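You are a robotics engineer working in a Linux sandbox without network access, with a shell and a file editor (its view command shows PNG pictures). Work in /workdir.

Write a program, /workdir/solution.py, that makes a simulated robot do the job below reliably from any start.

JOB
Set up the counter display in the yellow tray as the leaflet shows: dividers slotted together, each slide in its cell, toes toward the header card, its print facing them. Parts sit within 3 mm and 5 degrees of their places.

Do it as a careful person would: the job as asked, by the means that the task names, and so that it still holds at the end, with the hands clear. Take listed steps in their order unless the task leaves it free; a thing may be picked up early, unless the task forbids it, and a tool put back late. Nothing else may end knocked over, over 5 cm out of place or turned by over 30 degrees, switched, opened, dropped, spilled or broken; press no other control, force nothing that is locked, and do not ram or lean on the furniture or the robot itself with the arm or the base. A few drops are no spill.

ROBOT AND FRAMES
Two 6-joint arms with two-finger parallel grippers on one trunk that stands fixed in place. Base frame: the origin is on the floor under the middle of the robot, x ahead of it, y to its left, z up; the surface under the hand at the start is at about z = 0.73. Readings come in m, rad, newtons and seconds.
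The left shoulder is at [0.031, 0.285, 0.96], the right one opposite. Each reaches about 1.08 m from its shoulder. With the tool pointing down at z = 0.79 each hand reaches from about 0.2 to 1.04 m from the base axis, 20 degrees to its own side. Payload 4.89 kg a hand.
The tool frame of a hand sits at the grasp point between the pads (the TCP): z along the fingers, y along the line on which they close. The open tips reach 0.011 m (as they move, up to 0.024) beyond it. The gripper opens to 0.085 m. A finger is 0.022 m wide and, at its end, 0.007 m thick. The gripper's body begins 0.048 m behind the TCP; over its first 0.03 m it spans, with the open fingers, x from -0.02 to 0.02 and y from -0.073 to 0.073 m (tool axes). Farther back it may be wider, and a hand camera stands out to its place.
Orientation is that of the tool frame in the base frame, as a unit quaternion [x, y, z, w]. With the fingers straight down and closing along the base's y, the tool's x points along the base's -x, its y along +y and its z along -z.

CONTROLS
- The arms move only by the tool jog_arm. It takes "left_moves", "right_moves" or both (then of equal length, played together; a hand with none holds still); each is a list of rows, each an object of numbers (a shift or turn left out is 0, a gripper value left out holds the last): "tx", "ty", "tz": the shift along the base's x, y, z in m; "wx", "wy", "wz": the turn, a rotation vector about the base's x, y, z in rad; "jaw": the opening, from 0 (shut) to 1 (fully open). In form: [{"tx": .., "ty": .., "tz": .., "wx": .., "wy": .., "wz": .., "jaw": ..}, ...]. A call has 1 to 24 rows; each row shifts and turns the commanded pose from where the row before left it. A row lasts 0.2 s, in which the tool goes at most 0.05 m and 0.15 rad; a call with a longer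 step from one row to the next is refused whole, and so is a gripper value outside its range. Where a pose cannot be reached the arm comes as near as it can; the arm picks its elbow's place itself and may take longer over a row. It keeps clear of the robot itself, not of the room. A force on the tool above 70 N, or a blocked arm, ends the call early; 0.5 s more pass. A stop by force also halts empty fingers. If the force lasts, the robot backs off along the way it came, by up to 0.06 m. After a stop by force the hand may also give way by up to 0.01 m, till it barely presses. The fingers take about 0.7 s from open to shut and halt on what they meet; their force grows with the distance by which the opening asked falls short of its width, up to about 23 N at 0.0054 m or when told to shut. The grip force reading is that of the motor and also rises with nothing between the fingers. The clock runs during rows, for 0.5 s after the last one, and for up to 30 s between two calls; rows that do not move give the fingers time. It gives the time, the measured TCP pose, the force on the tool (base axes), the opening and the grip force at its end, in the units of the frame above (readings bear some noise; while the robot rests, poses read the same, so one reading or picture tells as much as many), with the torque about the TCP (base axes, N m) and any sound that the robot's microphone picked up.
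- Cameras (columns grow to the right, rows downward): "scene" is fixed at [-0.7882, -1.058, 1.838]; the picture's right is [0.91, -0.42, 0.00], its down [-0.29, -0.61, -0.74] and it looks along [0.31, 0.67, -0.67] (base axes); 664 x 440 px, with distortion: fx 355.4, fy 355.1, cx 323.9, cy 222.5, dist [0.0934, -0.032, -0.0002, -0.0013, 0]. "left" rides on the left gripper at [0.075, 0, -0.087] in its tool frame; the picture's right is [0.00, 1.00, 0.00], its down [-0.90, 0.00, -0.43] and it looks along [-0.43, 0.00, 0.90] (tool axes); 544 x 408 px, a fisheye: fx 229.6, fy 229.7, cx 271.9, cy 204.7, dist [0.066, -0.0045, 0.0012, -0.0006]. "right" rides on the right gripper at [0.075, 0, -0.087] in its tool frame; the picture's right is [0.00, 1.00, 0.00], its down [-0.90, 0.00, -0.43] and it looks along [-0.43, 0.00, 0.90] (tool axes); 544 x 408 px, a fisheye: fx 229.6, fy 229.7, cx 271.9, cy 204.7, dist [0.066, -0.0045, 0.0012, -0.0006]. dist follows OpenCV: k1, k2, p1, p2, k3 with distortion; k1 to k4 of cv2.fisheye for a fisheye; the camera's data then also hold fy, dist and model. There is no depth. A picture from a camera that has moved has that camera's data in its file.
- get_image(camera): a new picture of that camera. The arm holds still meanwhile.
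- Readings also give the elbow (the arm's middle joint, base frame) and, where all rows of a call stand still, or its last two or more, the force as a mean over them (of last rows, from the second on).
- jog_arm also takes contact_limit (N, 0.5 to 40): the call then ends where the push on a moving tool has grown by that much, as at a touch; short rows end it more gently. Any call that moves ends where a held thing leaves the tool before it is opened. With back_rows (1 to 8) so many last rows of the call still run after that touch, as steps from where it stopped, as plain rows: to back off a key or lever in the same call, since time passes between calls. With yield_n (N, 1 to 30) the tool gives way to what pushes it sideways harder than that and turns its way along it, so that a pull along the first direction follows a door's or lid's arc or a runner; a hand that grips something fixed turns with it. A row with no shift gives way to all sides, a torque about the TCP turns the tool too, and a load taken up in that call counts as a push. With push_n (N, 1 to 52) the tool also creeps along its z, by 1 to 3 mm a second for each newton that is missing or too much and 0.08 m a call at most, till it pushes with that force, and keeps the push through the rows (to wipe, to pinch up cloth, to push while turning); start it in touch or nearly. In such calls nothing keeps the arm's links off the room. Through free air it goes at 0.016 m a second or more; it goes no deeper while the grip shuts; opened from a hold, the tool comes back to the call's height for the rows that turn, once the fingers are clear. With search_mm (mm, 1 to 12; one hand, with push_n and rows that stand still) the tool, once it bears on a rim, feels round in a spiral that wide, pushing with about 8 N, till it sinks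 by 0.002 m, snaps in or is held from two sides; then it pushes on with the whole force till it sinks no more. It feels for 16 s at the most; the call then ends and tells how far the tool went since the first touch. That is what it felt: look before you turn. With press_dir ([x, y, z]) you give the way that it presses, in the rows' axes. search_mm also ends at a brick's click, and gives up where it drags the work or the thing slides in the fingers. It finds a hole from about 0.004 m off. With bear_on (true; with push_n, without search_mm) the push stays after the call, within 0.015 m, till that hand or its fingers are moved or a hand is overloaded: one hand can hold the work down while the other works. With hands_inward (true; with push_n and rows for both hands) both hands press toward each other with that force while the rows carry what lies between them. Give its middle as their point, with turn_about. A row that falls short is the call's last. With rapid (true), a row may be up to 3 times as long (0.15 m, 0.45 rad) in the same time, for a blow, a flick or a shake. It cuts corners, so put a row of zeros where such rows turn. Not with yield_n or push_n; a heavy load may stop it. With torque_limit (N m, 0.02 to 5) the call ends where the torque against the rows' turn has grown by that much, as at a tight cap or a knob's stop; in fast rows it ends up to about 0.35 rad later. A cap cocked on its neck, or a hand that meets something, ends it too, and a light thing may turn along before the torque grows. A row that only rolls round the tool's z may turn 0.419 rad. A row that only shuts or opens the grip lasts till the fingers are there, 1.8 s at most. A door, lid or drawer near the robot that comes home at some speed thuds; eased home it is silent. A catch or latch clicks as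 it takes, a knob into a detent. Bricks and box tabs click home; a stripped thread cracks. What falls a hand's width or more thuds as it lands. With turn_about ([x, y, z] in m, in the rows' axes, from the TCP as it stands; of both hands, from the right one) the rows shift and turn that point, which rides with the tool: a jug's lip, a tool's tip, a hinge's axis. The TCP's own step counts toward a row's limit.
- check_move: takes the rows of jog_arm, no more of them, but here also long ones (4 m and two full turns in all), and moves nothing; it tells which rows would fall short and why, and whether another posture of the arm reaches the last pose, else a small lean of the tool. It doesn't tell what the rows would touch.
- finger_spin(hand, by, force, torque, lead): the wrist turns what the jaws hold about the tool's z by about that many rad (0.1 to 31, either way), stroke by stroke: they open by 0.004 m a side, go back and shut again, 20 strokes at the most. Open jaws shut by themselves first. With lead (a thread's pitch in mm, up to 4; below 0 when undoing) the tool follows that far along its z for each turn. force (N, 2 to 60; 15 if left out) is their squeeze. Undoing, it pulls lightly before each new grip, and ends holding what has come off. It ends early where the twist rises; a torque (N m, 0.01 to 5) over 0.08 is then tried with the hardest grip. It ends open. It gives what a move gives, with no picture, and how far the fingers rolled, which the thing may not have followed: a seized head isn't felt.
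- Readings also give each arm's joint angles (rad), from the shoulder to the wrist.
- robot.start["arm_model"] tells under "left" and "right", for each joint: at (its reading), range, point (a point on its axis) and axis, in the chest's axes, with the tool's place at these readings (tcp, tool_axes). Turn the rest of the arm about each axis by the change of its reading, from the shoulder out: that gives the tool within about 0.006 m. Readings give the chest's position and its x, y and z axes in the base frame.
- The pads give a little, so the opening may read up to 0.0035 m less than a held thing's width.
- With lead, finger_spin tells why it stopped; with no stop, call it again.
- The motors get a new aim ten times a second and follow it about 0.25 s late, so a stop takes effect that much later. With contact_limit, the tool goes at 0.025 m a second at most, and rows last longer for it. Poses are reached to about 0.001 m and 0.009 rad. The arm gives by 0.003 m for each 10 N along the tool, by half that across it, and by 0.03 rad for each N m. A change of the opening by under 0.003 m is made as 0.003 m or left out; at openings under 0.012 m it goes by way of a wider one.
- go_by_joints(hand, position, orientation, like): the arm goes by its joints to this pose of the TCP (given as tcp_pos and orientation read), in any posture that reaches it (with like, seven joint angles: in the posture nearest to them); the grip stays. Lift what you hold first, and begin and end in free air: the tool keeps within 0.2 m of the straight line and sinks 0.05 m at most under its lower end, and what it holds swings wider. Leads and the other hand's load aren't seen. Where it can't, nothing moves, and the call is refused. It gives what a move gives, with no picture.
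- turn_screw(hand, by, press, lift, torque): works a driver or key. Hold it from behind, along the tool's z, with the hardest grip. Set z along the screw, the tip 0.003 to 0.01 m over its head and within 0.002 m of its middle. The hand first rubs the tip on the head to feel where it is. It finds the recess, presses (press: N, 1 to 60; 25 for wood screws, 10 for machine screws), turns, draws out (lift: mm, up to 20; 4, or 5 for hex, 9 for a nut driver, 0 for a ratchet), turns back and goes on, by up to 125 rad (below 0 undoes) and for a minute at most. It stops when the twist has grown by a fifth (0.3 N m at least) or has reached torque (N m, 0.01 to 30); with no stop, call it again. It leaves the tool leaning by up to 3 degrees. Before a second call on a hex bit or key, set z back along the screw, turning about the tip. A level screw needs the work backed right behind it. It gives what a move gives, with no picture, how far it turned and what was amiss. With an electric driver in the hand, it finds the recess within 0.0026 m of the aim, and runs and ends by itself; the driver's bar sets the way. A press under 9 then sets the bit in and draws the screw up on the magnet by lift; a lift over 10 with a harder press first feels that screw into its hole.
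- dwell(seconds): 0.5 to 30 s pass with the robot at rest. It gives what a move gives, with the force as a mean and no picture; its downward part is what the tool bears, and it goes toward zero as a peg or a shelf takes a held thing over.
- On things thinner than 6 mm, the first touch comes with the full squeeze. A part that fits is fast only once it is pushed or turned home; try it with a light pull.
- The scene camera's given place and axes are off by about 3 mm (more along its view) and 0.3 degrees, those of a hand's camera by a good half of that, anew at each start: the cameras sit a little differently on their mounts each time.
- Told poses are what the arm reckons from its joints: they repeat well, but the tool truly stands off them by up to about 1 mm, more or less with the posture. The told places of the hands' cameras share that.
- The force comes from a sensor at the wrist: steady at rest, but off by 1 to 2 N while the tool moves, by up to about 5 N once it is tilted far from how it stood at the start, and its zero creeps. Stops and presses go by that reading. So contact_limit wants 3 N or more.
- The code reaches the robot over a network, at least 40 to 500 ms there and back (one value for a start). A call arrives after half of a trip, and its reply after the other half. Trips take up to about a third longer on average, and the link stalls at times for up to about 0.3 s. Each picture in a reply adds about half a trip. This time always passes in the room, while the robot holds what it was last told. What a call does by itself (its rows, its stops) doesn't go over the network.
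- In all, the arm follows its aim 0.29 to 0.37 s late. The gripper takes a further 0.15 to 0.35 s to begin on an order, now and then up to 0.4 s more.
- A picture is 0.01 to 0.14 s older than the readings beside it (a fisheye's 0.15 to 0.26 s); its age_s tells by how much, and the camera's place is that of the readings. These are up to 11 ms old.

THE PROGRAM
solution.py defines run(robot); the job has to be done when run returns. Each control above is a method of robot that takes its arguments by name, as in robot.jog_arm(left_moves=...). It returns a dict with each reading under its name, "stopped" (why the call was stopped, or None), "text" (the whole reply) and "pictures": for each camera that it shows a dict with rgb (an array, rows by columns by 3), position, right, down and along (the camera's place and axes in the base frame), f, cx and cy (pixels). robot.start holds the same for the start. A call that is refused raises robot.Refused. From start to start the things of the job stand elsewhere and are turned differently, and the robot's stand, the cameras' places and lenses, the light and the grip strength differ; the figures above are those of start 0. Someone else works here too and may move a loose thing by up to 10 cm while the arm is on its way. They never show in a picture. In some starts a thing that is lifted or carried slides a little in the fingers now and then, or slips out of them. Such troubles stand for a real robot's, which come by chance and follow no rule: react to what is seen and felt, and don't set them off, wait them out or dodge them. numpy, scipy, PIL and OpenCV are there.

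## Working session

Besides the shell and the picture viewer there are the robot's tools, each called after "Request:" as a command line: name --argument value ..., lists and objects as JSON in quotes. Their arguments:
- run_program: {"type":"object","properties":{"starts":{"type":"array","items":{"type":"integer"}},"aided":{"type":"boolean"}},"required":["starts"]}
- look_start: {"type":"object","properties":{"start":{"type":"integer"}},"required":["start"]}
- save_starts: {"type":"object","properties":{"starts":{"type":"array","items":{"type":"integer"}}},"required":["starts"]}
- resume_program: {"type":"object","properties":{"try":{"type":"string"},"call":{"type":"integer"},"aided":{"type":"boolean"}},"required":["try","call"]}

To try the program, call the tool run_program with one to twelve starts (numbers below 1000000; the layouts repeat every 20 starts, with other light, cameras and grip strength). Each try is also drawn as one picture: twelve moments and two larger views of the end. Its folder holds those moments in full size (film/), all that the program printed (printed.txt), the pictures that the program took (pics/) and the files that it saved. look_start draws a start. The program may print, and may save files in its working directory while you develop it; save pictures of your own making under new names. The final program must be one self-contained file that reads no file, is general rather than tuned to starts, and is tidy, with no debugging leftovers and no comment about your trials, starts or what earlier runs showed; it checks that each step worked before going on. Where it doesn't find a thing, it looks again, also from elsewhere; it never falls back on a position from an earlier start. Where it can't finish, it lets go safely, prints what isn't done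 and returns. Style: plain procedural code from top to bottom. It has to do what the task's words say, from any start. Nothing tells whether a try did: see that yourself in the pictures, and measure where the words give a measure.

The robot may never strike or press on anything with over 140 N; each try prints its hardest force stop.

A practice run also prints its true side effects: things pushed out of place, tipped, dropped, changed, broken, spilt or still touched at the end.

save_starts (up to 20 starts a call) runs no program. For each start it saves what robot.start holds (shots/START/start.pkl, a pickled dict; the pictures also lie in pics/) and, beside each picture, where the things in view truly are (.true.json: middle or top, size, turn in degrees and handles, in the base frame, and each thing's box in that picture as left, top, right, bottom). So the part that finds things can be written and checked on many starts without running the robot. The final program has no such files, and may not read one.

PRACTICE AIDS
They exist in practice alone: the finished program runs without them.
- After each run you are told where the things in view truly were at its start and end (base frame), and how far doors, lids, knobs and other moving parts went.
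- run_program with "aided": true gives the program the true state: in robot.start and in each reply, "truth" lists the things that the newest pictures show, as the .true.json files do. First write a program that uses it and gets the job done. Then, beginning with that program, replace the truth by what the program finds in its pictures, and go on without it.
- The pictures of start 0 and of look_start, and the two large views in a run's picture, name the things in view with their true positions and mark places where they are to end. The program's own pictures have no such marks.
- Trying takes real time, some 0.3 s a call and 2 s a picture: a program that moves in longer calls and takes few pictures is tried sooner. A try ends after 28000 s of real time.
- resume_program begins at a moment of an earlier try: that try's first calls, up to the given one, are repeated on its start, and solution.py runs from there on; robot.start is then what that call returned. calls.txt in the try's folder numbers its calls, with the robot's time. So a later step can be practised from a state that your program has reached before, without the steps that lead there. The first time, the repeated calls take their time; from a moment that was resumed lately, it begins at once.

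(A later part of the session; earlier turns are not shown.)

```bash
cd /workdir && cat src/g_cards.py
```

```text
# ---------------------------------------------------------------- setting the cards

def find_stand(w):
    park(w, "right")
    for x, y, yaw in ((0.03, 0.2, 90), (-0.1, 0.3, 0), (0.1, 0.25, 90), (0.05, 0.35, 90), (-0.1, 0.42, 0)):
        view = look_from(w, "left", camera_over(w.tray, (x, y, 0.33), yaw, -5))
        w.stand = search_stand(view, w.slots)
        if w.stand is not None:
            return view
    raise Trouble("the card stand was not found")


def see_stand(w, view):
    stand, share = fit_pose([view], w.stand, stand_model(w.slots), flat(0.004, 1.5))
    if share < 0.55:
        raise Trouble("the card stand is not where it was")
    w.stand = stand


def take_card(w, slot, grip):
    """Lifts a card out of the stand; the grip is the tool's pose in the card's frame."""
    def target(lift):
        return shifted(w.stand @ in_stand(slot) @ grip, lift * Z)

    opening = 0.035 if slot == HEADER_SLOT else 0.016
    travel(w, "left", within_reach("left", raised(target(0.05), TABLE + 0.19)), opening=opening)
    see_stand(w, look(w, "left"))
    move(w, "left", target(0.04), pace=0.025)
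    see_stand(w, look(w, "left"))
    move(w, "left", target(0.03), pace=0.01)
    if feel(w, "left", target(0)) > 0.004:
        raise Trouble("the fingers met something above the card")
    set_jaws(w, "left", 0)
    if not w.holds["left"] or w.width["left"] > 2 * CARD:
        set_jaws(w, "left", opening)
        raise Trouble("the card is not in the fingers")
    w.hold, w.loose = inverse(grip), True
    w.slots = [other for other in w.slots if other != slot]
    move(w, "left", target(0.06), pace=0.012)


def holding(w, place):
    """The tool pose that brings the held card to this place in the tray's frame."""
    if not w.holds["left"]:
        raise Trouble("the card slipped out of the fingers")
    return w.tray @ place @ inverse(w.hold)


def move_card(w, *places, **options):
    move(w, "left", *[holding(w, place) for place in places], **options)


def watch_from(w, kind, place):
    """Brings the right camera to where it sees the face of a card over this place."""
    x, y, _ = placed(inverse(facing(w.tray)) @ w.tray, place[:3, 3])
    yaw = np.degrees(np.arccos(min(1, (w.tray[0, 3] + x - 0.29) / 0.28)))
    yaw = 100 if kind == "long" else 125 if x < -0.1 else yaw
    travel(w, "right", facing(w.tray) @ pose((x, y, 0), yaw) @ camera_at((-0.28, 0, 0.22), lean=38), opening=JAW_SPAN)


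def see_card(w, kind):
    """Finds how the card lies in the fingers, with the tray in the same picture."""
    view = look(w, "right")
    tray, share = fit_tray(view, w.tray)
    if share < 0.3:
        raise Trouble("the tray is not where it was")
    fingers = tray @ inverse(w.tray) @ w.at["left"]
    for shifts in ([(0, 0)], [(x, pitch) for x in (-0.012, 0, 0.012) for pitch in (-12, -6, 0, 6, 12)]):
        guesses = [fingers @ pose((x, 0, 0), pitch=pitch) @ w.hold for x, pitch in shifts]
        fits = [fit_pose([view], guess, card_model(kind), [0.005, 0.0003, 0.005, 0, 4, 0], (8, 4, 2, 2))
                for guess in guesses]
        card, share = best_of(fits)
        if share > 0.75:
            break
    if share < 0.55:
        raise Trouble("the card was not seen in the fingers")
    w.hold = inverse(fingers) @ card


def lower_cross(w, place):
    """Enters the slot at the lower end of the tilted card, then swings the other end into its own."""
    def end_at(along, lift, pitch):
        half = LENGTH["cross"] / 2
        return place @ pose((half + along, 0, lift), pitch=pitch) @ pose(-half * X)

    move_card(w, end_at(-0.0015, 0.044, 4), pace=0.005)
    move_card(w, end_at(-0.0015, 0.024, 4), pace=0.004, contact_limit=4)
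    move_card(w, end_at(0.0005, 0.024, 4), end_at(0.0015, 0.024, 0), pace=0.002)
    return feel(w, "left", shifted(w.at["left"], -0.013 * Z), pace=0.002)


def lower_long(w, place):
    """Enters the slots at the back and in the cross divider, then slides to the front one."""
    move_card(w, shifted(place, (0.0015, 0, 0.044)), pace=0.005)
    move_card(w, shifted(place, (0.0015, 0, 0.021)), pace=0.004, contact_limit=4)
    move(w, "left", shifted(w.at["left"], -0.003 * w.tray[:3, 0]), pace=0.0005)
    return feel(w, "left", shifted(w.at["left"], -0.01 * Z), pace=0.002)


def lower_header(w, place):
    """Lays the card's foot against the high back wall, which guides it into the slot."""
    move_card(w, shifted(place, (-0.006, 0, 0.042)), pace=0.005, contact_limit=4)
    move_card(w, shifted(place, (0.0025, 0, 0.041)), pace=0.002)
    if feel(w, "left", shifted(w.at["left"], -0.015 * Z), 5, 0.002) > 0.004:
        raise Trouble("the header card did not enter its slot")
    return feel(w, "left", holding(w, shifted(place, (0.0005, 0, 0.002))), 5)


def insert_card(w, kind, place):
    """Sets the held card into its place while the right camera watches, and checks that it is home."""
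    if not w.holds["left"]:
        raise Trouble("the card is lost")
    above = shifted(place, (-0.007, 0, 0.058) if kind == "header" else (0, 0, 0.052))
    middle = pose((0, 0, FLOOR + 0.064), yaw_of(place))
    card = inverse(w.tray) @ w.at["left"] @ w.hold
    move_card(w, pose(middle[:3, 3], yaw_of(card)), middle, shifted(above, 0.006 * Z), pace=0.03)
    see_tray(w, look(w, "left"))
    watch_from(w, kind, place)
    see_card(w, kind)
    move_card(w, above, pace=0.01)
    if {"cross": lower_cross, "long": lower_long, "header": lower_header}[kind](w, place) > 0.004:
        raise Trouble("the card stuck on its way down")
    set_jaws(w, "left", 0.03 if kind == "header" else 0.014)
    move(w, "left", shifted(w.at["left"], 0.05 * Z), pace=0.02)
    view = look(w, "right")
    if not seated(view, kind, fit_tray(view, w.tray)[0] @ place):
        raise Trouble("the card is not seated")
    w.loose = False
    park(w, "right")


def set_divider(w, kind, y):
    if not w.loose:
        if w.stand is None or kind == "cross":
            view = find_stand(w)
        if kind == "cross":
            slot = max(w.slots, key=lambda slot: notch_depth(view, w.stand @ in_stand(slot)))
        else:
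            slot = w.slots[0]
        if slot == STAND_SLOTS[-1]:
            grip = tool((0.008 - LENGTH[kind] / 2, 0, DIVIDER_HIGH + 0.008), lean=28)
        else:
            grip = tool((0 if kind == "cross" else -0.022, 0, DIVIDER_HIGH + 0.005))
        take_card(w, slot, grip)
    yaw = (-90 if kind == "cross" else 0) + (0 if w.tray[0, 0] > 0 else 180)
    insert_card(w, kind, pose((CROSS_X, y, FLOOR), yaw))


def header_grip(places):
    """The most upright grip on the header card with which the left arm reaches these places, or None."""
    for along, lean in ((0, 0), (0, 15), (0, 30), (0.04, 30)):
        grip = tool((-along, 0, HEADER_HIGH - 0.003), lean=lean)
        if all(slack("left", shifted(place @ grip, 0.06 * Z)) > SPARE for place in places):
            return grip
    return None


def set_header(w):
    if not w.loose:
        find_stand(w)
        grip = header_grip([w.stand @ in_stand(HEADER_SLOT), w.tray @ HEADER_PLACE])
        if grip is None:
            raise Trouble("the header card is out of reach")
        take_card(w, HEADER_SLOT, grip)
    insert_card(w, "header", HEADER_PLACE)
```

```bash
cd /workdir && cat src/h_slides.py src/i_run.py dev/hooks.py mk.sh
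```

```text
# ---------------------------------------------------------------- setting the slides

def cell_of(colour, foot):
    row, column = {"blue": (1, 1), "pink": (1, -1), "orange": (-1, 1), "green": (-1, -1)}[colour]
    return pose((CROSS_X + row * CELL_X / 2, (column + SIDE[foot] / 2) * CELL_Y, FLOOR))


def strap_grip(yaw, lean):
    """The tool's pose in a slide's frame for a grip on the strap, fore and aft, with the tips above the sole."""
    high = 0.019 + 0.011 * abs(np.sin(np.radians(lean))) + 0.014 * np.cos(np.radians(lean))
    return tool((STRAP, 0, high), yaw, lean) @ pose(-0.008 * Z)


def can_reach(target):
    return abs(heading(target)) < 135 and all(slack("right", shifted(target, lift * Z)) > SPARE for lift in (0, CARRY))


def slide_grip(places):
    """A grip with which the right arm reaches a slide at all these places, or None."""
    side = -90 if places[-1][0, 0] > 0 else 90
    for yaw, lean in ((side, -25), (side, -12), (side, 0), (-side, 0), (-side, 15), (side, 15)):
        if all(can_reach(place @ strap_grip(yaw, lean)) for place in places):
            return strap_grip(yaw, lean)
    return None


def look_down_on(w, slide, grip):
    """A picture from straight above a slide, with the hand turned as for this grip."""
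    return look_from(w, "right", camera_at(slide[:3, 3] + 0.19 * Z, heading(slide @ grip), -25), TABLE + 0.1)


def find_slide(w, colour):
    """A slide of this colour that has not been set yet."""
    done = [w.tray @ cell_of(*slide) for slide in w.done]
    for x, y, yaw in ((0.02, -0.54, -90), (0.05, -0.2, 90), (-0.05, -0.7, -90), (0.0, -0.3, -90), (0.0, 0.1, -90)):
        view = look_from(w, "right", camera_over(w.tray, (x - w.shoved, y, 0.31), yaw, -15))
        for slide in search_slides(view, colour):
            if all(gap(slide, cell)[0] > 0.03 for cell in done):
                return slide
    raise Trouble(f"no {colour} slide was found")


def read_slide(w, colour, slide, grip):
    """The exact pose of a slide, and its foot."""
    view = look_down_on(w, slide, grip)
    slide, share = fit_slide(view, slide, colour)
    if share < 0.7:
        raise Trouble(f"the {colour} slide is not where it was")
    scores = word_scores(view, slide)
    foot = max(scores, key=scores.get)
    if scores[foot] < max(0.4, scores[OTHER[foot]] + 0.08):
        raise Trouble(f"the word on the {colour} slide could not be read")
    return slide, foot


def draw_slide_near(w, slide):
    """Takes a slide that is out of reach by the sides of its heel, and draws it toward the arm."""
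    grip = tool((-0.04, 0, 0.01), 0 if slide[0, 0] > 0 else 180, 35) @ pose(-0.021 * Z)
    travel(w, "right", shifted(slide @ grip, 0.05 * Z), opening=0.054)
    if feel(w, "right", slide @ grip) > 0.005:
        raise Trouble("the fingers met something beside the slide")
    set_jaws(w, "right", 0.033)
    feel(w, "right", shifted(w.at["right"], -0.045 * facing(slide)[:3, 0]), 10)
    set_jaws(w, "right", 0.054)
    move(w, "right", shifted(w.at["right"], 0.05 * Z), pace=0.02)


def take_slide(w, slide, grip):
    move(w, "right", shifted(slide @ grip, 0.032 * Z), pace=0.02, opening=SLIDE_OPEN)
    if feel(w, "right", slide @ grip) > 0.004:
        raise Trouble("the fingers met something above the slide")
    set_jaws(w, "right", SLIDE_SHUT)
    if not w.holds["right"] or w.width["right"] > STRAP_LONG:
        set_jaws(w, "right", SLIDE_OPEN)
        raise Trouble("the slide is not in the fingers")
    w.grip, w.loose = grip, True


def let_go_of_slide(w):
    set_jaws(w, "right", SLIDE_OPEN - 0.004)
    move(w, "right", shifted(w.at["right"], 0.035 * Z), pace=0.02)


def put_slide_down(w):
    """Sets the held slide down on the table, at the free spot that it came from."""
    target = min((w.origin @ pose(yaw=turn) @ w.grip for turn in (0, 180)), key=lambda frame: abs(heading(frame)))
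    target = within_reach("right", target)
    travel(w, "right", shifted(target, 0.04 * Z), max(TABLE + 0.13, w.at["right"][2, 3] + 0.06), pace=0.03)
    feel(w, "right", target, 3)
    let_go_of_slide(w)


def find_stray(w, colour):
    """The pose of a slide that has left the fingers, from pictures all round the place."""
    near, others = w.last_held["right"], [w.tray @ cell_of(*slide) for slide in w.done if slide[0] == colour]
    for yaws, out in (((-100, 0, 100), 0.1), ((120, 40, -60), 0.13)):
        posts = [pose((*near[:2], TABLE), yaw) @ camera_at((-out, 0, 0.25), lean=10) for yaw in yaws]
        slide = search_stray([look_from(w, "right", post) for post in posts], colour, near, others)
        if slide is not None:
            return slide
    raise Trouble(f"the {colour} slide that left the fingers was not found")


def fetch_stray(w, colour):
    """Brings a slide that has left the fingers back onto its sole, on the table."""
    for _ in range(3):
        slide = find_stray(w, colour)
        if tilt_of(slide) < 10 and slide[2, 3] < TABLE + 0.008 and gap(slide, w.tray)[0] > TRAY_X:
            w.loose = False
            return
        choices = []
        for yaw in (-90, 90):
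            for lean in range(-95, 96, 5):
                target = slide @ strap_grip(yaw, lean)
                slant = 180 - tilt_of(target)
                if can_reach(target) and slant < 50 and placed(target, CAMERA)[2] > TABLE + 0.085:
                    choices.append((slant ** 2 + 0.3 * lean ** 2 + 1000 * (lean > 20), yaw, lean))
        if not choices:
            raise Trouble(f"the {colour} slide lies so that it cannot be taken")
        _, yaw, lean = min(choices)
        travel(w, "right", shifted(slide @ strap_grip(yaw, lean), 0.04 * Z), opening=SLIDE_OPEN)
        take_slide(w, slide, strap_grip(yaw, lean))
        w.grip = strap_grip(yaw, np.clip(lean, -45, 30))
        put_slide_down(w)
    raise Trouble(f"the {colour} slide does not come to lie on its sole")


def see_slide(w, colour):
    """Finds how the slide lies in the fingers."""
    view = look(w, "right")
    see_tray(w, view)
    model = slide_model(colour, (w.width["right"] + 0.003) / STRAP_LONG)
    for spread in ([0.0001, 0.003, 0.0005, 1, 0.3, 0.5], [0.001, 0.008, 0.005, 12, 2, 4]):
        slide, share = fit_pose([view], w.at["right"] @ inverse(w.grip), model, spread, (8, 5, 3, 2))
        if share > 0.6:
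            break
    if share < 0.45 or not w.holds["right"]:
        raise Trouble(f"the {colour} slide was not seen in the fingers")
    w.grip = inverse(slide) @ w.at["right"]


def lay_slide(w, colour, cell):
    """Corrects the held slide just above its cell's floor, and lets go of it."""
    if feel(w, "right", shifted(w.tray @ cell @ w.grip, 0.003 * Z), 3) > 0.008:
        raise Trouble(f"the {colour} slide did not enter its cell")
    see_slide(w, colour)
    for _ in range(3):
        slide = w.at["right"] @ inverse(w.grip)
        target = w.tray @ cell @ inverse(pose(slide[:3, 3] - 0.001 * Z, yaw_of(slide))) @ w.at["right"]
        feel(w, "right", target, 3, 0.002)
        if np.linalg.norm((target - w.at["right"])[:2, 3]) < 0.0007:
            break
    let_go_of_slide(w)


def settle_slide(w, colour, cell):
    """Measures a slide in its cell, and shifts it until it lies true."""
    for tries_left in (2, 1, 0):
        grip = slide_grip([w.tray @ cell])
        if grip is None:
            raise Trouble("the tray is out of reach")
        view = look_down_on(w, w.tray @ cell, grip)
        see_tray(w, view)
        slide, share = fit_slide(view, w.tray @ cell, colour)
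        distance, angle = gap(slide, w.tray @ cell)
        if share < 0.65 or distance > 0.01:
            raise Trouble(f"the {colour} slide is not lying in its cell")
        if distance < (0.0018 if tries_left else 0.003) and angle < (3 if tries_left else 5):
            w.loose = False
            return
        if tries_left:
            take_slide(w, slide, grip)
            lay_slide(w, colour, cell)
    raise Trouble(f"the {colour} slide does not stay in its place")


def set_slide(w, colour):
    park(w, "left")
    if w.loose:
        fetch_stray(w, colour)
    cells = [w.tray @ cell_of(colour, foot) for foot in SIDE]
    for _ in range(4):
        slide = find_slide(w, colour)
        grip = slide_grip([slide, *cells])
        if grip is not None:
            break
        draw_slide_near(w, slide)
    else:
        raise Trouble(f"the {colour} slide is out of reach")
    w.origin, foot = read_slide(w, colour, slide, grip)
    if (colour, foot) in w.done:
        raise Trouble(f"both {colour} slides read as {foot} ones")
    cell, height = cell_of(colour, foot), TABLE + CARRY + grip[2, 3]
    take_slide(w, w.origin, grip)
    travel(w, "right", raised(w.tray @ cell @ grip, height), height, pace=0.03)
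    see_slide(w, colour)
    move(w, "right", shifted(w.tray @ cell @ w.grip, 0.042 * Z), pace=0.01)
    lay_slide(w, colour, cell)
    settle_slide(w, colour, cell)
    w.done.append((colour, foot))


def check_slides(w):
    """Looks at all slides together, and closely at any that seems to have been shifted."""
    view = look_from(w, "right", camera_over(w.tray, (0, -0.06, 0.27), -90, -25))
    see_tray(w, view)
    fits = [fit_slide(view, w.tray @ cell_of(*slide), slide[0], (4, 2, 2)) for slide in w.done]
    for (colour, foot), (slide, share) in zip(w.done, fits):
        distance, angle = gap(slide, w.tray @ cell_of(colour, foot))
        if share < 0.4 or distance > 0.002 or angle > 3:
            settle_slide(w, colour, cell_of(colour, foot))


# ---------------------------------------------------------------- the job

def check_display(w):
    """Looks at the whole display once more."""
    park(w, "right")
    view = look_from(w, "left", camera_over(w.tray, (0, 0, 0.33), 0, -20))
    see_tray(w, view)
    for colour, foot in w.done:
        slide, share = fit_slide(view, w.tray @ cell_of(colour, foot), colour, (3, 2, 2))
        if share < 0.4 or gap(slide, w.tray @ cell_of(colour, foot))[0] > 0.004:
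            raise Trouble(f"the {colour} {foot} slide is not seen in its place")


def start_afresh(w):
    """Draws both hands back and finds the tray again."""
    if w.holds["right"]:
        put_slide_down(w)
    for hand in ("right", "left"):
        park(w, hand)
    hand = "right" if w.holds["left"] else "left"
    w.stand = None
    find_tray(w, hand)
    park(w, hand)


def persist(w, step, *arguments):
    for tries_left in reversed(range(TRIES)):
        try:
            if tries_left < TRIES - 1:
                start_afresh(w)
            return step(w, *arguments)
        except (Trouble, w.robot.Refused) as trouble:
            if not tries_left:
                raise
            print(f"Trying again: {trouble}.")


def run(robot):
    w = SimpleNamespace(robot=robot, at={}, width={}, holds={hand: False for hand in SIDE}, last_held={},
                        mount={hand: np.zeros(6) for hand in SIDE}, loose=False, origin=None, grip=None, tray=None, shoved=0.0, stand=None, slots=list(STAND_SLOTS), hold=None, done=[])
    note(w, robot.start)
    work(w, 0)


def work(w, first):
    steps = [(f"calibrating the {hand} camera", calibrate, hand) for hand in ("right", "left")]
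    steps += [("bringing the tray within reach", draw_tray_near), ("the cross divider", set_divider, "cross", 0)]
    steps += [("a long divider", set_divider, "long", y) for y in (-CELL_Y, 0, CELL_Y)]
    steps += [(f"a slide ({colour})", set_slide, colour) for colour in HUES for _ in SIDE]
    steps += [("checking the slides", check_slides), ("the header card", set_header), ("putting the tray back", put_tray_back), ("the last check", check_display)]
    for number, (_, *step) in list(enumerate(steps))[first:]:
        w.number = number
        try:
            persist(w, *step)
        except (Trouble, w.robot.Refused) as trouble:
            print(f"Stopped: {trouble}. Not done: {', '.join(name for name, *_ in steps[number:])}.")
            break
    for hand in ("right", "left"):
        park(w, hand)


# ======== development hooks (never part of the final program)
import pickle as _pk, sys as _sys, time as _time
np.set_printoptions(precision=4, suppress=True, linewidth=200)
_S = {"n": 0, "t": 0, "truth": [], "calls": 0, "w": None, "log": None, "known": []}
def _log(text):
    _S["log"].write('%3d %4.0f %s\n' % (_S["calls"], _S["t"], text)); _S["log"].flush()
_print = print
def print(*a):
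    _log('PRINT ' + ' '.join(map(str, a))); _print(_S["calls"], *a)
def _ps(f):
    e = Rotation.from_matrix(f[:3, :3]).as_euler('ZYX', degrees=True)
    return '[%.1f %.1f %.1f] y%.1f p%.1f r%.1f' % (*(f[:3, 3] * 1000), *e)
def _pt(f):
    return '[%.1f %.1f %.1f] h%.1f' % (*(f[:3, 3] * 1000), heading(f))
def _who(k=2):
    f = _sys._getframe(k); names = []
    while f is not None and f.f_code.co_name not in ('run', 'persist', 'work'):
        if not f.f_code.co_name.startswith(('_', '<')) and f.f_code.co_name not in ('move', 'move_card', 'look_from', 'fit_slide'): names.append(f.f_code.co_name)
        f = f.f_back
    return names
class _Robot:
    def __init__(s, r): s.r = r; s.start = r.start; s.Refused = r.Refused
    def __getattr__(s, name):
        def call(**kw):
            _S["calls"] += 1
            out = getattr(s.r, name)(**kw)
            _S["t"] = out.get("time", _S["t"]); _S["truth"] = out.get("truth", _S["truth"])
            if name == 'jog_arm':
                _S["last"] = out
                for line in out["text"].split('\n'):
                    if any(k in line.lower() for k in ('sound', 'heard', 'thud', 'click')): _log('SOUND ' + line[:200])
            return out
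        return call
def _wrap(name, show):
    inner = globals()[name]
    def _outer(*a, **k):
        out = inner(*a, **k); text = show(out, *a, **k)
        if text: _log('%s: %s' % ('<'.join(_who()[:2]), text))
        return out
    globals()[name] = _outer
def _jog(out, w, hand, steps, opening=None, **k):
    _S["w"] = w; L = _S["last"]
    return '%s %s F%s w%.1f g%.1f %s' % (hand[0], _pt(w.at[hand]), L[hand + '_contact_force'], w.width[hand] * 1000, L[hand + '_finger_force'], ('STOP ' + out[:110]) if out else '')
def _look(out, w, hand):
    _pk.dump({"mount": w.mount[hand], "tray": w.tray, "at": dict(w.at)}, open('v%03d.pkl' % _S["calls"], 'wb')); _S["n"] += 1
    new = [t for t in _S["truth"] if not any(t['name'] == k['name'] and np.linalg.norm(np.subtract(t['centre'], k['centre'])) < 0.0025 and abs(wrapped(t['yaw'] - k['yaw'])) < 2 for k in _S["known"])]
    _S["known"] += new
    return 'LOOK %s ' % hand + ' '.join('%s%s y%g t%g' % (t['name'][:7], t['centre'], t['yaw'], t['tilt']) for t in new)
def _fit(out, views, frame, model, spread, reaches=None):
    who = _who(3)
    if any(n.startswith('search') or n == 'fit_tray' for n in who): return None
    return 'fit %s sh%.2f' % (_ps(out[0]), out[1]) + (' intray %s' % _ps(inverse(_S["tray"]) @ out[0]) if "tray" in _S and 'see_stand' not in who else '')
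def _tray(out, *a, **k):
    if any(n.startswith('search') for n in _who(3)): return None
    _S["tray"] = out[0]
    return 'tray %s sh%.2f' % (_ps(out[0]), out[1])
_wrap('jog', _jog); _wrap('look', _look); _wrap('fit_pose', _fit); _wrap('fit_tray', _tray)
_wrap('fit_mount', lambda out, *a: 'mount %s tray %s sh%.2f' % (out[0] * 1000, _ps(out[1]), out[2]))
for _n in ('search_tray', 'search_stand'): _wrap(_n, lambda out, *a: 'found ' + (_ps(out) if out is not None else 'None'))
_wrap('search_slides', lambda out, v, c: c + ' ' + ' | '.join(map(_ps, out)))
_wrap('word_scores', lambda out, *a: 'WORD L%.2f R%.2f' % (out['left'], out['right']))
_wrap('seated', lambda out, *a: 'SEATED %s' % out)
_move = move
def move(w, hand, *t, **k):
    try: return _move(w, hand, *t, **k)
    except Trouble:
        _log('MOVE FAILED %s %s wanted %s slack %.3f %s' % (hand, _pt(w.at[hand]), _pt(t[-1]), slack(hand, t[-1]), _S["last"]["text"][:260].replace('\n', ' '))); raise
_persist = persist
def persist(w, step, *a):
    _pk.dump({k: v for k, v in vars(w).items() if k != 'robot'}, open('w%03d.pkl' % _S["calls"], 'wb'))
    _log('=== %d %s %s' % (w.number, step.__name__, a))
    return _persist(w, step, *a)
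def _load(robot, f):
    w = SimpleNamespace(robot=robot, **_pk.load(open(f, 'rb'))); note(w, robot.start); return w
_run = run
def run(robot):
    t = _time.time(); _S["log"] = open('log.txt', 'w')
    try: (globals().get('_resume') or _run)(_Robot(robot))
    finally: print('END real %.0f s, sim %.0f s, calls %d, looks %d' % (_time.time() - t, _S["t"], _S["calls"], _S["n"]))
_wrap('search_stray', lambda out, *a: 'STRAY ' + (_ps(out) if out is not None else 'None'))
#!/bin/bash
# mk.sh final | mk.sh [extra dev file]
cd /workdir
if [ "$1" = final ]; then cat src/*.py > solution.py; else cat src/*.py dev/hooks.py $1 > solution.py; fi
python3 -c "import ast;ast.parse(open('solution.py').read())"; python3 -m pyflakes solution.py 2>/dev/null | head
```

```bash
cd /workdir && ls runs/012_start13 runs/012_start13/film; cat runs/012_start13/printed.txt; grep -n "===\|PRINT\|MOVE FAILED\|STRAY\|SOUND" runs/012_start13/log.txt | cut -c1-220
```

```text
runs/012_start13:
calls.txt
film
film.png
log.txt
pics
printed.txt
solution.py
v003.pkl
v005.pkl
v007.pkl
v009.pkl
v011.pkl
v015.pkl
v017.pkl
v019.pkl
v021.pkl
v023.pkl
v030.pkl
v032.pkl
v034.pkl
v036.pkl
v043.pkl
v045.pkl
v053.pkl
v056.pkl
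v058.pkl
v064.pkl
v066.pkl
v074.pkl
v077.pkl
v079.pkl
v085.pkl
v087.pkl
v095.pkl
v098.pkl
v100.pkl
v106.pkl
v108.pkl
v116.pkl
v120.pkl
v123.pkl
v129.pkl
v132.pkl
v139.pkl
v144.pkl
v149.pkl
v151.pkl
v154.pkl
v156.pkl
v162.pkl
v165.pkl
v170.pkl
v172.pkl
v175.pkl
v177.pkl
v183.pkl
v186.pkl
v192.pkl
v194.pkl
v197.pkl
v199.pkl
v206.pkl
v209.pkl
v211.pkl
v213.pkl
v224.pkl
v226.pkl
v228.pkl
v231.pkl
v234.pkl
v237.pkl
v240.pkl
v243.pkl
v246.pkl
v249.pkl
v254.pkl
v257.pkl
v262.pkl
v265.pkl
v268.pkl
v274.pkl
v277.pkl
v282.pkl
v284.pkl
v287.pkl
v289.pkl
v295.pkl
v298.pkl
v306.pkl
v309.pkl
v311.pkl
v313.pkl
v316.pkl
v319.pkl
v321.pkl
v327.pkl
v330.pkl
v337.pkl
v339.pkl
v342.pkl
v348.pkl
v351.pkl
v358.pkl
v361.pkl
v363.pkl
v365.pkl
v378.pkl
v380.pkl
v382.pkl
v385.pkl
v388.pkl
v394.pkl
v397.pkl
v404.pkl
v407.pkl
v409.pkl
v411.pkl
v424.pkl
v426.pkl
v428.pkl
v431.pkl
v434.pkl
v441.pkl
v444.pkl
v446.pkl
v448.pkl
v452.pkl
v455.pkl
v457.pkl
v459.pkl
w000.pkl
w011.pkl
w021.pkl
w030.pkl
w054.pkl
w075.pkl
w096.pkl
w117.pkl
w149.pkl
w170.pkl
w192.pkl
w262.pkl
w282.pkl
w337.pkl

runs/012_start13/film:
00_0s.png
01_45s.png
02_85s.png
03_134s.png
04_191s.png
05_270s.png
06_374s.png
07_524s.png
08_721s.png
09_848s.png
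10_990s.png
11_1100s.png
203 Trying again: the right hand did not get to its place (stopped in row 24 (right hand): the held thing left the tool; the commanded pose is now the measured one).
237 Trying again: the pink slide is not where it was.
298 Trying again: the orange slide was not seen in the fingers.
354 Trying again: the tray is out of reach.
400 Trying again: the tray is out of reach.
438 Trying again: the right hand did not get to its place (stopped in row 24 (right hand): the held thing left the tool; the commanded pose is now the measured one).
448 Trying again: the green slide lies so that it cannot be taken.
459 Stopped: the green slide lies so that it cannot be taken. Not done: a slide (green), a slide (green), checking the slides, the header card, putting the tray back, the last check.
461 END real 1755 s, sim 1100 s, calls 461, looks 123
1:  0    0 === 0 calibrate ('right',)
15: 11   24 === 1 calibrate ('left',)
26: 21   50 === 2 draw_tray_near ()
37: 30   74 === 3 set_divider ('cross', 0)
69: 54  126 === 4 set_divider ('long', -0.067)
98: 75  169 === 5 set_divider ('long', 0)
127: 96  210 === 6 set_divider ('long', 0.067)
171:117  252 === 7 set_slide ('blue',)
216:149  312 === 8 set_slide ('blue',)
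247:170  356 === 9 set_slide ('pink',)
278:192  401 === 10 set_slide ('pink',)
293:203  431 MOVE FAILED right [676.9 105.4 839.2] h-37.0 wanted [667.5 188.8 839.6] h-90.1 slack 0.130 time: 430.9 left_tcp_pos: [0.4499, 0.4493, 1.0001] left_orientation: [0.003, 1.0, 0.0, -0.002] left_contact_force: [
294:203  431 PRINT Trying again: the right hand did not get to its place (stopped in row 24 (right hand): the held thing left the tool; the commanded pose is now the measured one).
306:213  462 find_stray<fetch_stray: STRAY [681.5 104.2 775.8] y-114.9 p8.1 r13.0
321:228  500 find_stray<fetch_stray: STRAY [687.9 -102.7 728.6] y-173.1 p1.1 r-0.1
331:237  526 PRINT Trying again: the pink slide is not where it was.
366:262  583 === 11 set_slide ('orange',)
393:282  626 === 12 set_slide ('orange',)
418:298  662 PRINT Trying again: the orange slide was not seen in the fingers.
434:313  706 find_stray<fetch_stray: STRAY [863.4 -114.3 729.3] y-1.4 p1.7 r1.3
468:337  757 === 13 set_slide ('green',)
491:354  794 PRINT Trying again: the tray is out of reach.
503:365  825 find_stray<fetch_stray: STRAY [827.6 191.1 733.0] y-179.8 p2.1 r-1.0
518:382  875 find_stray<fetch_stray: STRAY [837.6 -272.8 729.2] y-4.3 p2.3 r1.3
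541:400  918 PRINT Trying again: the tray is out of reach.
553:411  950 find_stray<fetch_stray: STRAY [828.5 191.7 732.7] y-180.0 p2.3 r-0.9
568:428 1000 find_stray<fetch_stray: STRAY [837.9 -273.4 729.2] y-4.5 p2.2 r-0.3
580:438 1030 MOVE FAILED right [806.2 101.3 838.5] h-60.7 wanted [811.8 186.5 839.6] h-90.2 slack 0.015 time: 1030.2 left_tcp_pos: [0.4496, 0.4497, 0.9994] left_orientation: [0.0, 1.0, -0.001, 0.002] left_contact_force: 
581:438 1030 PRINT Trying again: the right hand did not get to its place (stopped in row 24 (right hand): the held thing left the tool; the commanded pose is now the measured one).
593:448 1060 find_stray<fetch_stray: STRAY [806.7 97.4 763.7] y-155.0 p-19.8 r37.8
594:448 1060 PRINT Trying again: the green slide lies so that it cannot be taken.
606:459 1092 find_stray<fetch_stray: STRAY [806.9 97.4 764.1] y-155.0 p-19.9 r38.4
607:459 1092 PRINT Stopped: the green slide lies so that it cannot be taken. Not done: a slide (green), a slide (green), checking the slides, the header card, putting the tray back, the last check.
609:461 1100 PRINT END real 1755 s, sim 1100 s, calls 461, looks 123
```

```bash
cd /workdir && for s in 2 17 9; do echo; echo START $s; cat runs/012_start$s/printed.txt; grep -n "===\|PRINT\|MOVE FAILED\|STRAY\|SOUND" runs/012_start$s/log.txt | cut -c1-220; done; cat dev/off.py
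```

```text
START 2
218 Trying again: the orange slide did not enter its cell.
234 Trying again: the right hand did not get to its place (stopped in row 14 (right hand): the held thing left the tool; the commanded pose is now the measured one).
270 Trying again: the right hand did not get to its place (stopped in row 18 (right hand): the held thing left the tool; the commanded pose is now the measured one).
283 Trying again: the fingers met something above the slide.
401 Trying again: the header card is out of reach.
440 END real 1753 s, sim 1090 s, calls 440, looks 118
1:  0    0 === 0 calibrate ('right',)
15: 11   27 === 1 calibrate ('left',)
26: 20   54 === 2 draw_tray_near ()
37: 28   75 === 3 set_divider ('cross', 0)
69: 52  132 === 4 set_divider ('long', -0.067)
98: 73  181 === 5 set_divider ('long', 0)
127: 94  229 === 6 set_divider ('long', 0.067)
156:115  277 === 7 set_slide ('blue',)
184:133  317 === 8 set_slide ('blue',)
231:166  387 === 9 set_slide ('pink',)
261:185  426 === 10 set_slide ('pink',)
291:206  474 === 11 set_slide ('orange',)
309:218  501 PRINT Trying again: the orange slide did not enter its cell.
321:228  535 find_stray<fetch_stray: STRAY [684.1 90.2 732.7] y2.0 p-0.3 r-1.4
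327:234  557 MOVE FAILED right [694.2 -138.0 858.1] h-21.1 wanted [689.3 -471.8 811.0] h76.6 slack 0.290 time: 557.4 left_tcp_pos: [0.4499, 0.4499, 1.0] left_orientation: [0.0, 1.0, -0.002, 0.001] left_contact_force: [0.
328:234  557 PRINT Trying again: the right hand did not get to its place (stopped in row 14 (right hand): the held thing left the tool; the commanded pose is now the measured one).
340:244  588 find_stray<fetch_stray: STRAY [681.2 -100.8 768.3] y55.3 p2.4 r-1.7
355:260  637 find_stray<fetch_stray: STRAY [703.5 -475.3 729.2] y166.1 p1.8 r-1.0
367:270  667 MOVE FAILED right [694.2 -156.8 839.2] h-18.3 wanted [695.4 85.1 839.6] h-91.9 slack 0.172 time: 666.9 left_tcp_pos: [0.4509, 0.4498, 1.0003] left_orientation: [0.0, 1.0, 0.001, -0.001] left_contact_force: [
368:270  667 PRINT Trying again: the right hand did not get to its place (stopped in row 18 (right hand): the held thing left the tool; the commanded pose is now the measured one).
380:280  697 find_stray<fetch_stray: STRAY [681.4 -217.5 743.9] y75.7 p17.1 r-1.7
384:283  709 PRINT Trying again: the fingers met something above the slide.
396:293  739 find_stray<fetch_stray: STRAY [681.7 -217.8 743.9] y75.9 p17.0 r-2.4
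411:308  785 find_stray<fetch_stray: STRAY [704.2 -475.4 728.8] y165.2 p1.7 r-2.1
439:329  835 === 12 set_slide ('orange',)
469:350  884 === 13 set_slide ('green',)
498:369  923 === 14 set_slide ('green',)
540:396  976 === 15 check_slides ()
552:398  979 === 16 set_header ()
557:401  989 PRINT Trying again: the header card is out of reach.
595:429 1062 === 17 put_tray_back ()
606:437 1082 === 18 check_display ()
619:440 1090 PRINT END real 1753 s, sim 1090 s, calls 440, looks 118

START 17
278 Trying again: the header card is out of reach.
284 Trying again: the header card is out of reach.
290 Trying again: the header card is out of reach.
296 Trying again: the header card is out of reach.
302 Stopped: the header card is out of reach. Not done: the header card, putting the tray back, the last check.
303 END real 1121 s, sim 692 s, calls 303, looks 85
1:  0    0 === 0 calibrate ('right',)
15: 11   26 === 1 calibrate ('left',)
26: 20   52 === 2 draw_tray_near ()
37: 29   76 === 3 set_divider ('cross', 0)
69: 52  129 === 4 set_divider ('long', -0.067)
98: 73  174 === 5 set_divider ('long', 0)
127: 94  217 === 6 set_divider ('long', 0.067)
156:115  262 === 7 set_slide ('blue',)
185:134  301 === 8 set_slide ('blue',)
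212:151  336 === 9 set_slide ('pink',)
249:177  396 === 10 set_slide ('pink',)
280:199  444 === 11 set_slide ('orange',)
307:217  478 === 12 set_slide ('orange',)
337:239  526 === 13 set_slide ('green',)
364:256  560 === 14 set_slide ('green',)
391:273  593 === 15 check_slides ()
403:275  596 === 16 set_header ()
408:278  607 PRINT Trying again: the header card is out of reach.
417:284  627 PRINT Trying again: the header card is out of reach.
426:290  646 PRINT Trying again: the header card is out of reach.
435:296  666 PRINT Trying again: the header card is out of reach.
444:302  686 PRINT Stopped: the header card is out of reach. Not done: the header card, putting the tray back, the last check.
446:303  692 PRINT END real 1121 s, sim 692 s, calls 303, looks 85

START 9
300 END real 1074 s, sim 634 s, calls 300, looks 82
1:  0    0 === 0 calibrate ('right',)
15: 11   25 === 1 calibrate ('left',)
26: 20   51 === 2 draw_tray_near ()
27: 20   51 === 3 set_divider ('cross', 0)
59: 45  106 === 4 set_divider ('long', -0.067)
88: 66  148 === 5 set_divider ('long', 0)
117: 87  190 === 6 set_divider ('long', 0.067)
146:108  233 === 7 set_slide ('blue',)
175:127  271 === 8 set_slide ('blue',)
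205:148  316 === 9 set_slide ('pink',)
234:169  358 === 10 set_slide ('pink',)
264:190  401 === 11 set_slide ('orange',)
293:211  444 === 12 set_slide ('orange',)
323:232  488 === 13 set_slide ('green',)
350:251  529 === 14 set_slide ('green',)
377:268  561 === 15 check_slides ()
393:272  566 === 16 set_header ()
427:297  624 === 17 put_tray_back ()
428:297  624 === 18 check_display ()
441:300  634 PRINT END real 1074 s, sim 634 s, calls 300, looks 82
import sys,glob,json,pickle,os,numpy as np,cv2
exec(''.join(open(f).read() for f in sorted(glob.glob('/workdir/src/*.py'))))
def lp(f):
    if f.endswith('.pkl'): return list(pickle.load(open(f,'rb'))['pictures'].values())[0]
    d=json.load(open(f[:-4]+'.json')); d['rgb']=cv2.imread(f)[:,:,::-1].copy(); return d
def V(f,m=np.zeros(6)): return make_view(lp(f),np.array(m))
def shot(s,h): return make_view(pickle.load(open(f'/workdir/shots/{s}/start.pkl','rb'))['pictures'][h],np.zeros(6))
def truth(s):
    T={}
    for c in ('scene','left','right'):
        for t in json.load(open(f'/workdir/shots/{s%20}/pics/000_{c}.true.json'))['things']:
            T[(t['name'],tuple(t['centre']))]=t
    return list(T.values())
def u8(rgb): return np.ascontiguousarray(np.clip(rgb*225,0,255).astype(np.uint8))
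def save(f,im): cv2.imwrite(f,np.ascontiguousarray((im if im.dtype==np.uint8 else u8(im))[:,:,::-1]))
def ps(f): 
    e=Rotation.from_matrix(f[:3,:3]).as_euler('ZYX',degrees=True)
    return '[%.1f %.1f %.1f] y%.2f p%.2f r%.2f'%(*(f[:3,3]*1000),*e)
def overlay(view,items,sc=3,reach=2):
    im=cv2.resize(u8(view['rgb']),None,fx=sc,fy=sc,interpolation=cv2.INTER_CUBIC)
    for frame,model in items:
        if callable(model): model=model(view,frame)
        q,n,c,s=find_edges(view,frame,model,reach); p=project(view,placed(frame,model[:,0]))
        ok=(np.abs(np.sum((p-q)*n,1))<1)&(c>0.025)
        for a,o,ss in zip(p,ok,s):
            if np.abs(a).max()<2000: cv2.circle(im,tuple(int(round(((x+0.5)*sc-0.5)*16)) for x in a),18,(0,160,0) if o else (255,0,0) if ss else (0,0,255),-1,cv2.LINE_AA,4)
    return im
def tile(ims,cols):
    H=max(i.shape[0] for i in ims); W=max(i.shape[1] for i in ims)
    ims=[np.pad(i if i.dtype==np.uint8 else u8(i),((0,H-i.shape[0]),(0,W-i.shape[1]),(0,0))) for i in ims]
    while len(ims)%cols: ims.append(np.zeros_like(ims[0]))
    return np.vstack([np.hstack(ims[i:i+cols]) for i in range(0,len(ims),cols)])
np.set_printoptions(precision=4,suppress=True,linewidth=170)
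def RV(run,call,first=0):
    """view of a run by the hooks' call number; first = calls replayed before a resume"""
    d=glob.glob('/workdir/runs/%03d_*'%run if isinstance(run,int) else '/workdir/runs/%03d_start%d'%run)[0]; m=pickle.load(open(d+'/v%03d.pkl'%call,'rb'))
    fs=sorted(f for f in glob.glob(d+'/pics/*.png') if not f.split('/')[-1].startswith('000')); vs=sorted(glob.glob(d+'/v*.pkl'))
    fs=fs[len(fs)-len(vs):]
    v=V(fs[vs.index(d+'/v%03d.pkl'%call)],m['mount']); v['tray']=m['tray']; v['at']=m.get('at'); return v
def zoom(v,P,half=(90,60),sc=4):
    q=project(v,P).astype(int); im=np.pad(u8(v['rgb']),((200,200),(200,200),(0,0)))
    return cv2.resize(im[q[1]+200-half[1]:q[1]+200+half[1],q[0]+200-half[0]:q[0]+200+half[0]],None,fx=sc,fy=sc,interpolation=cv2.INTER_CUBIC)
```

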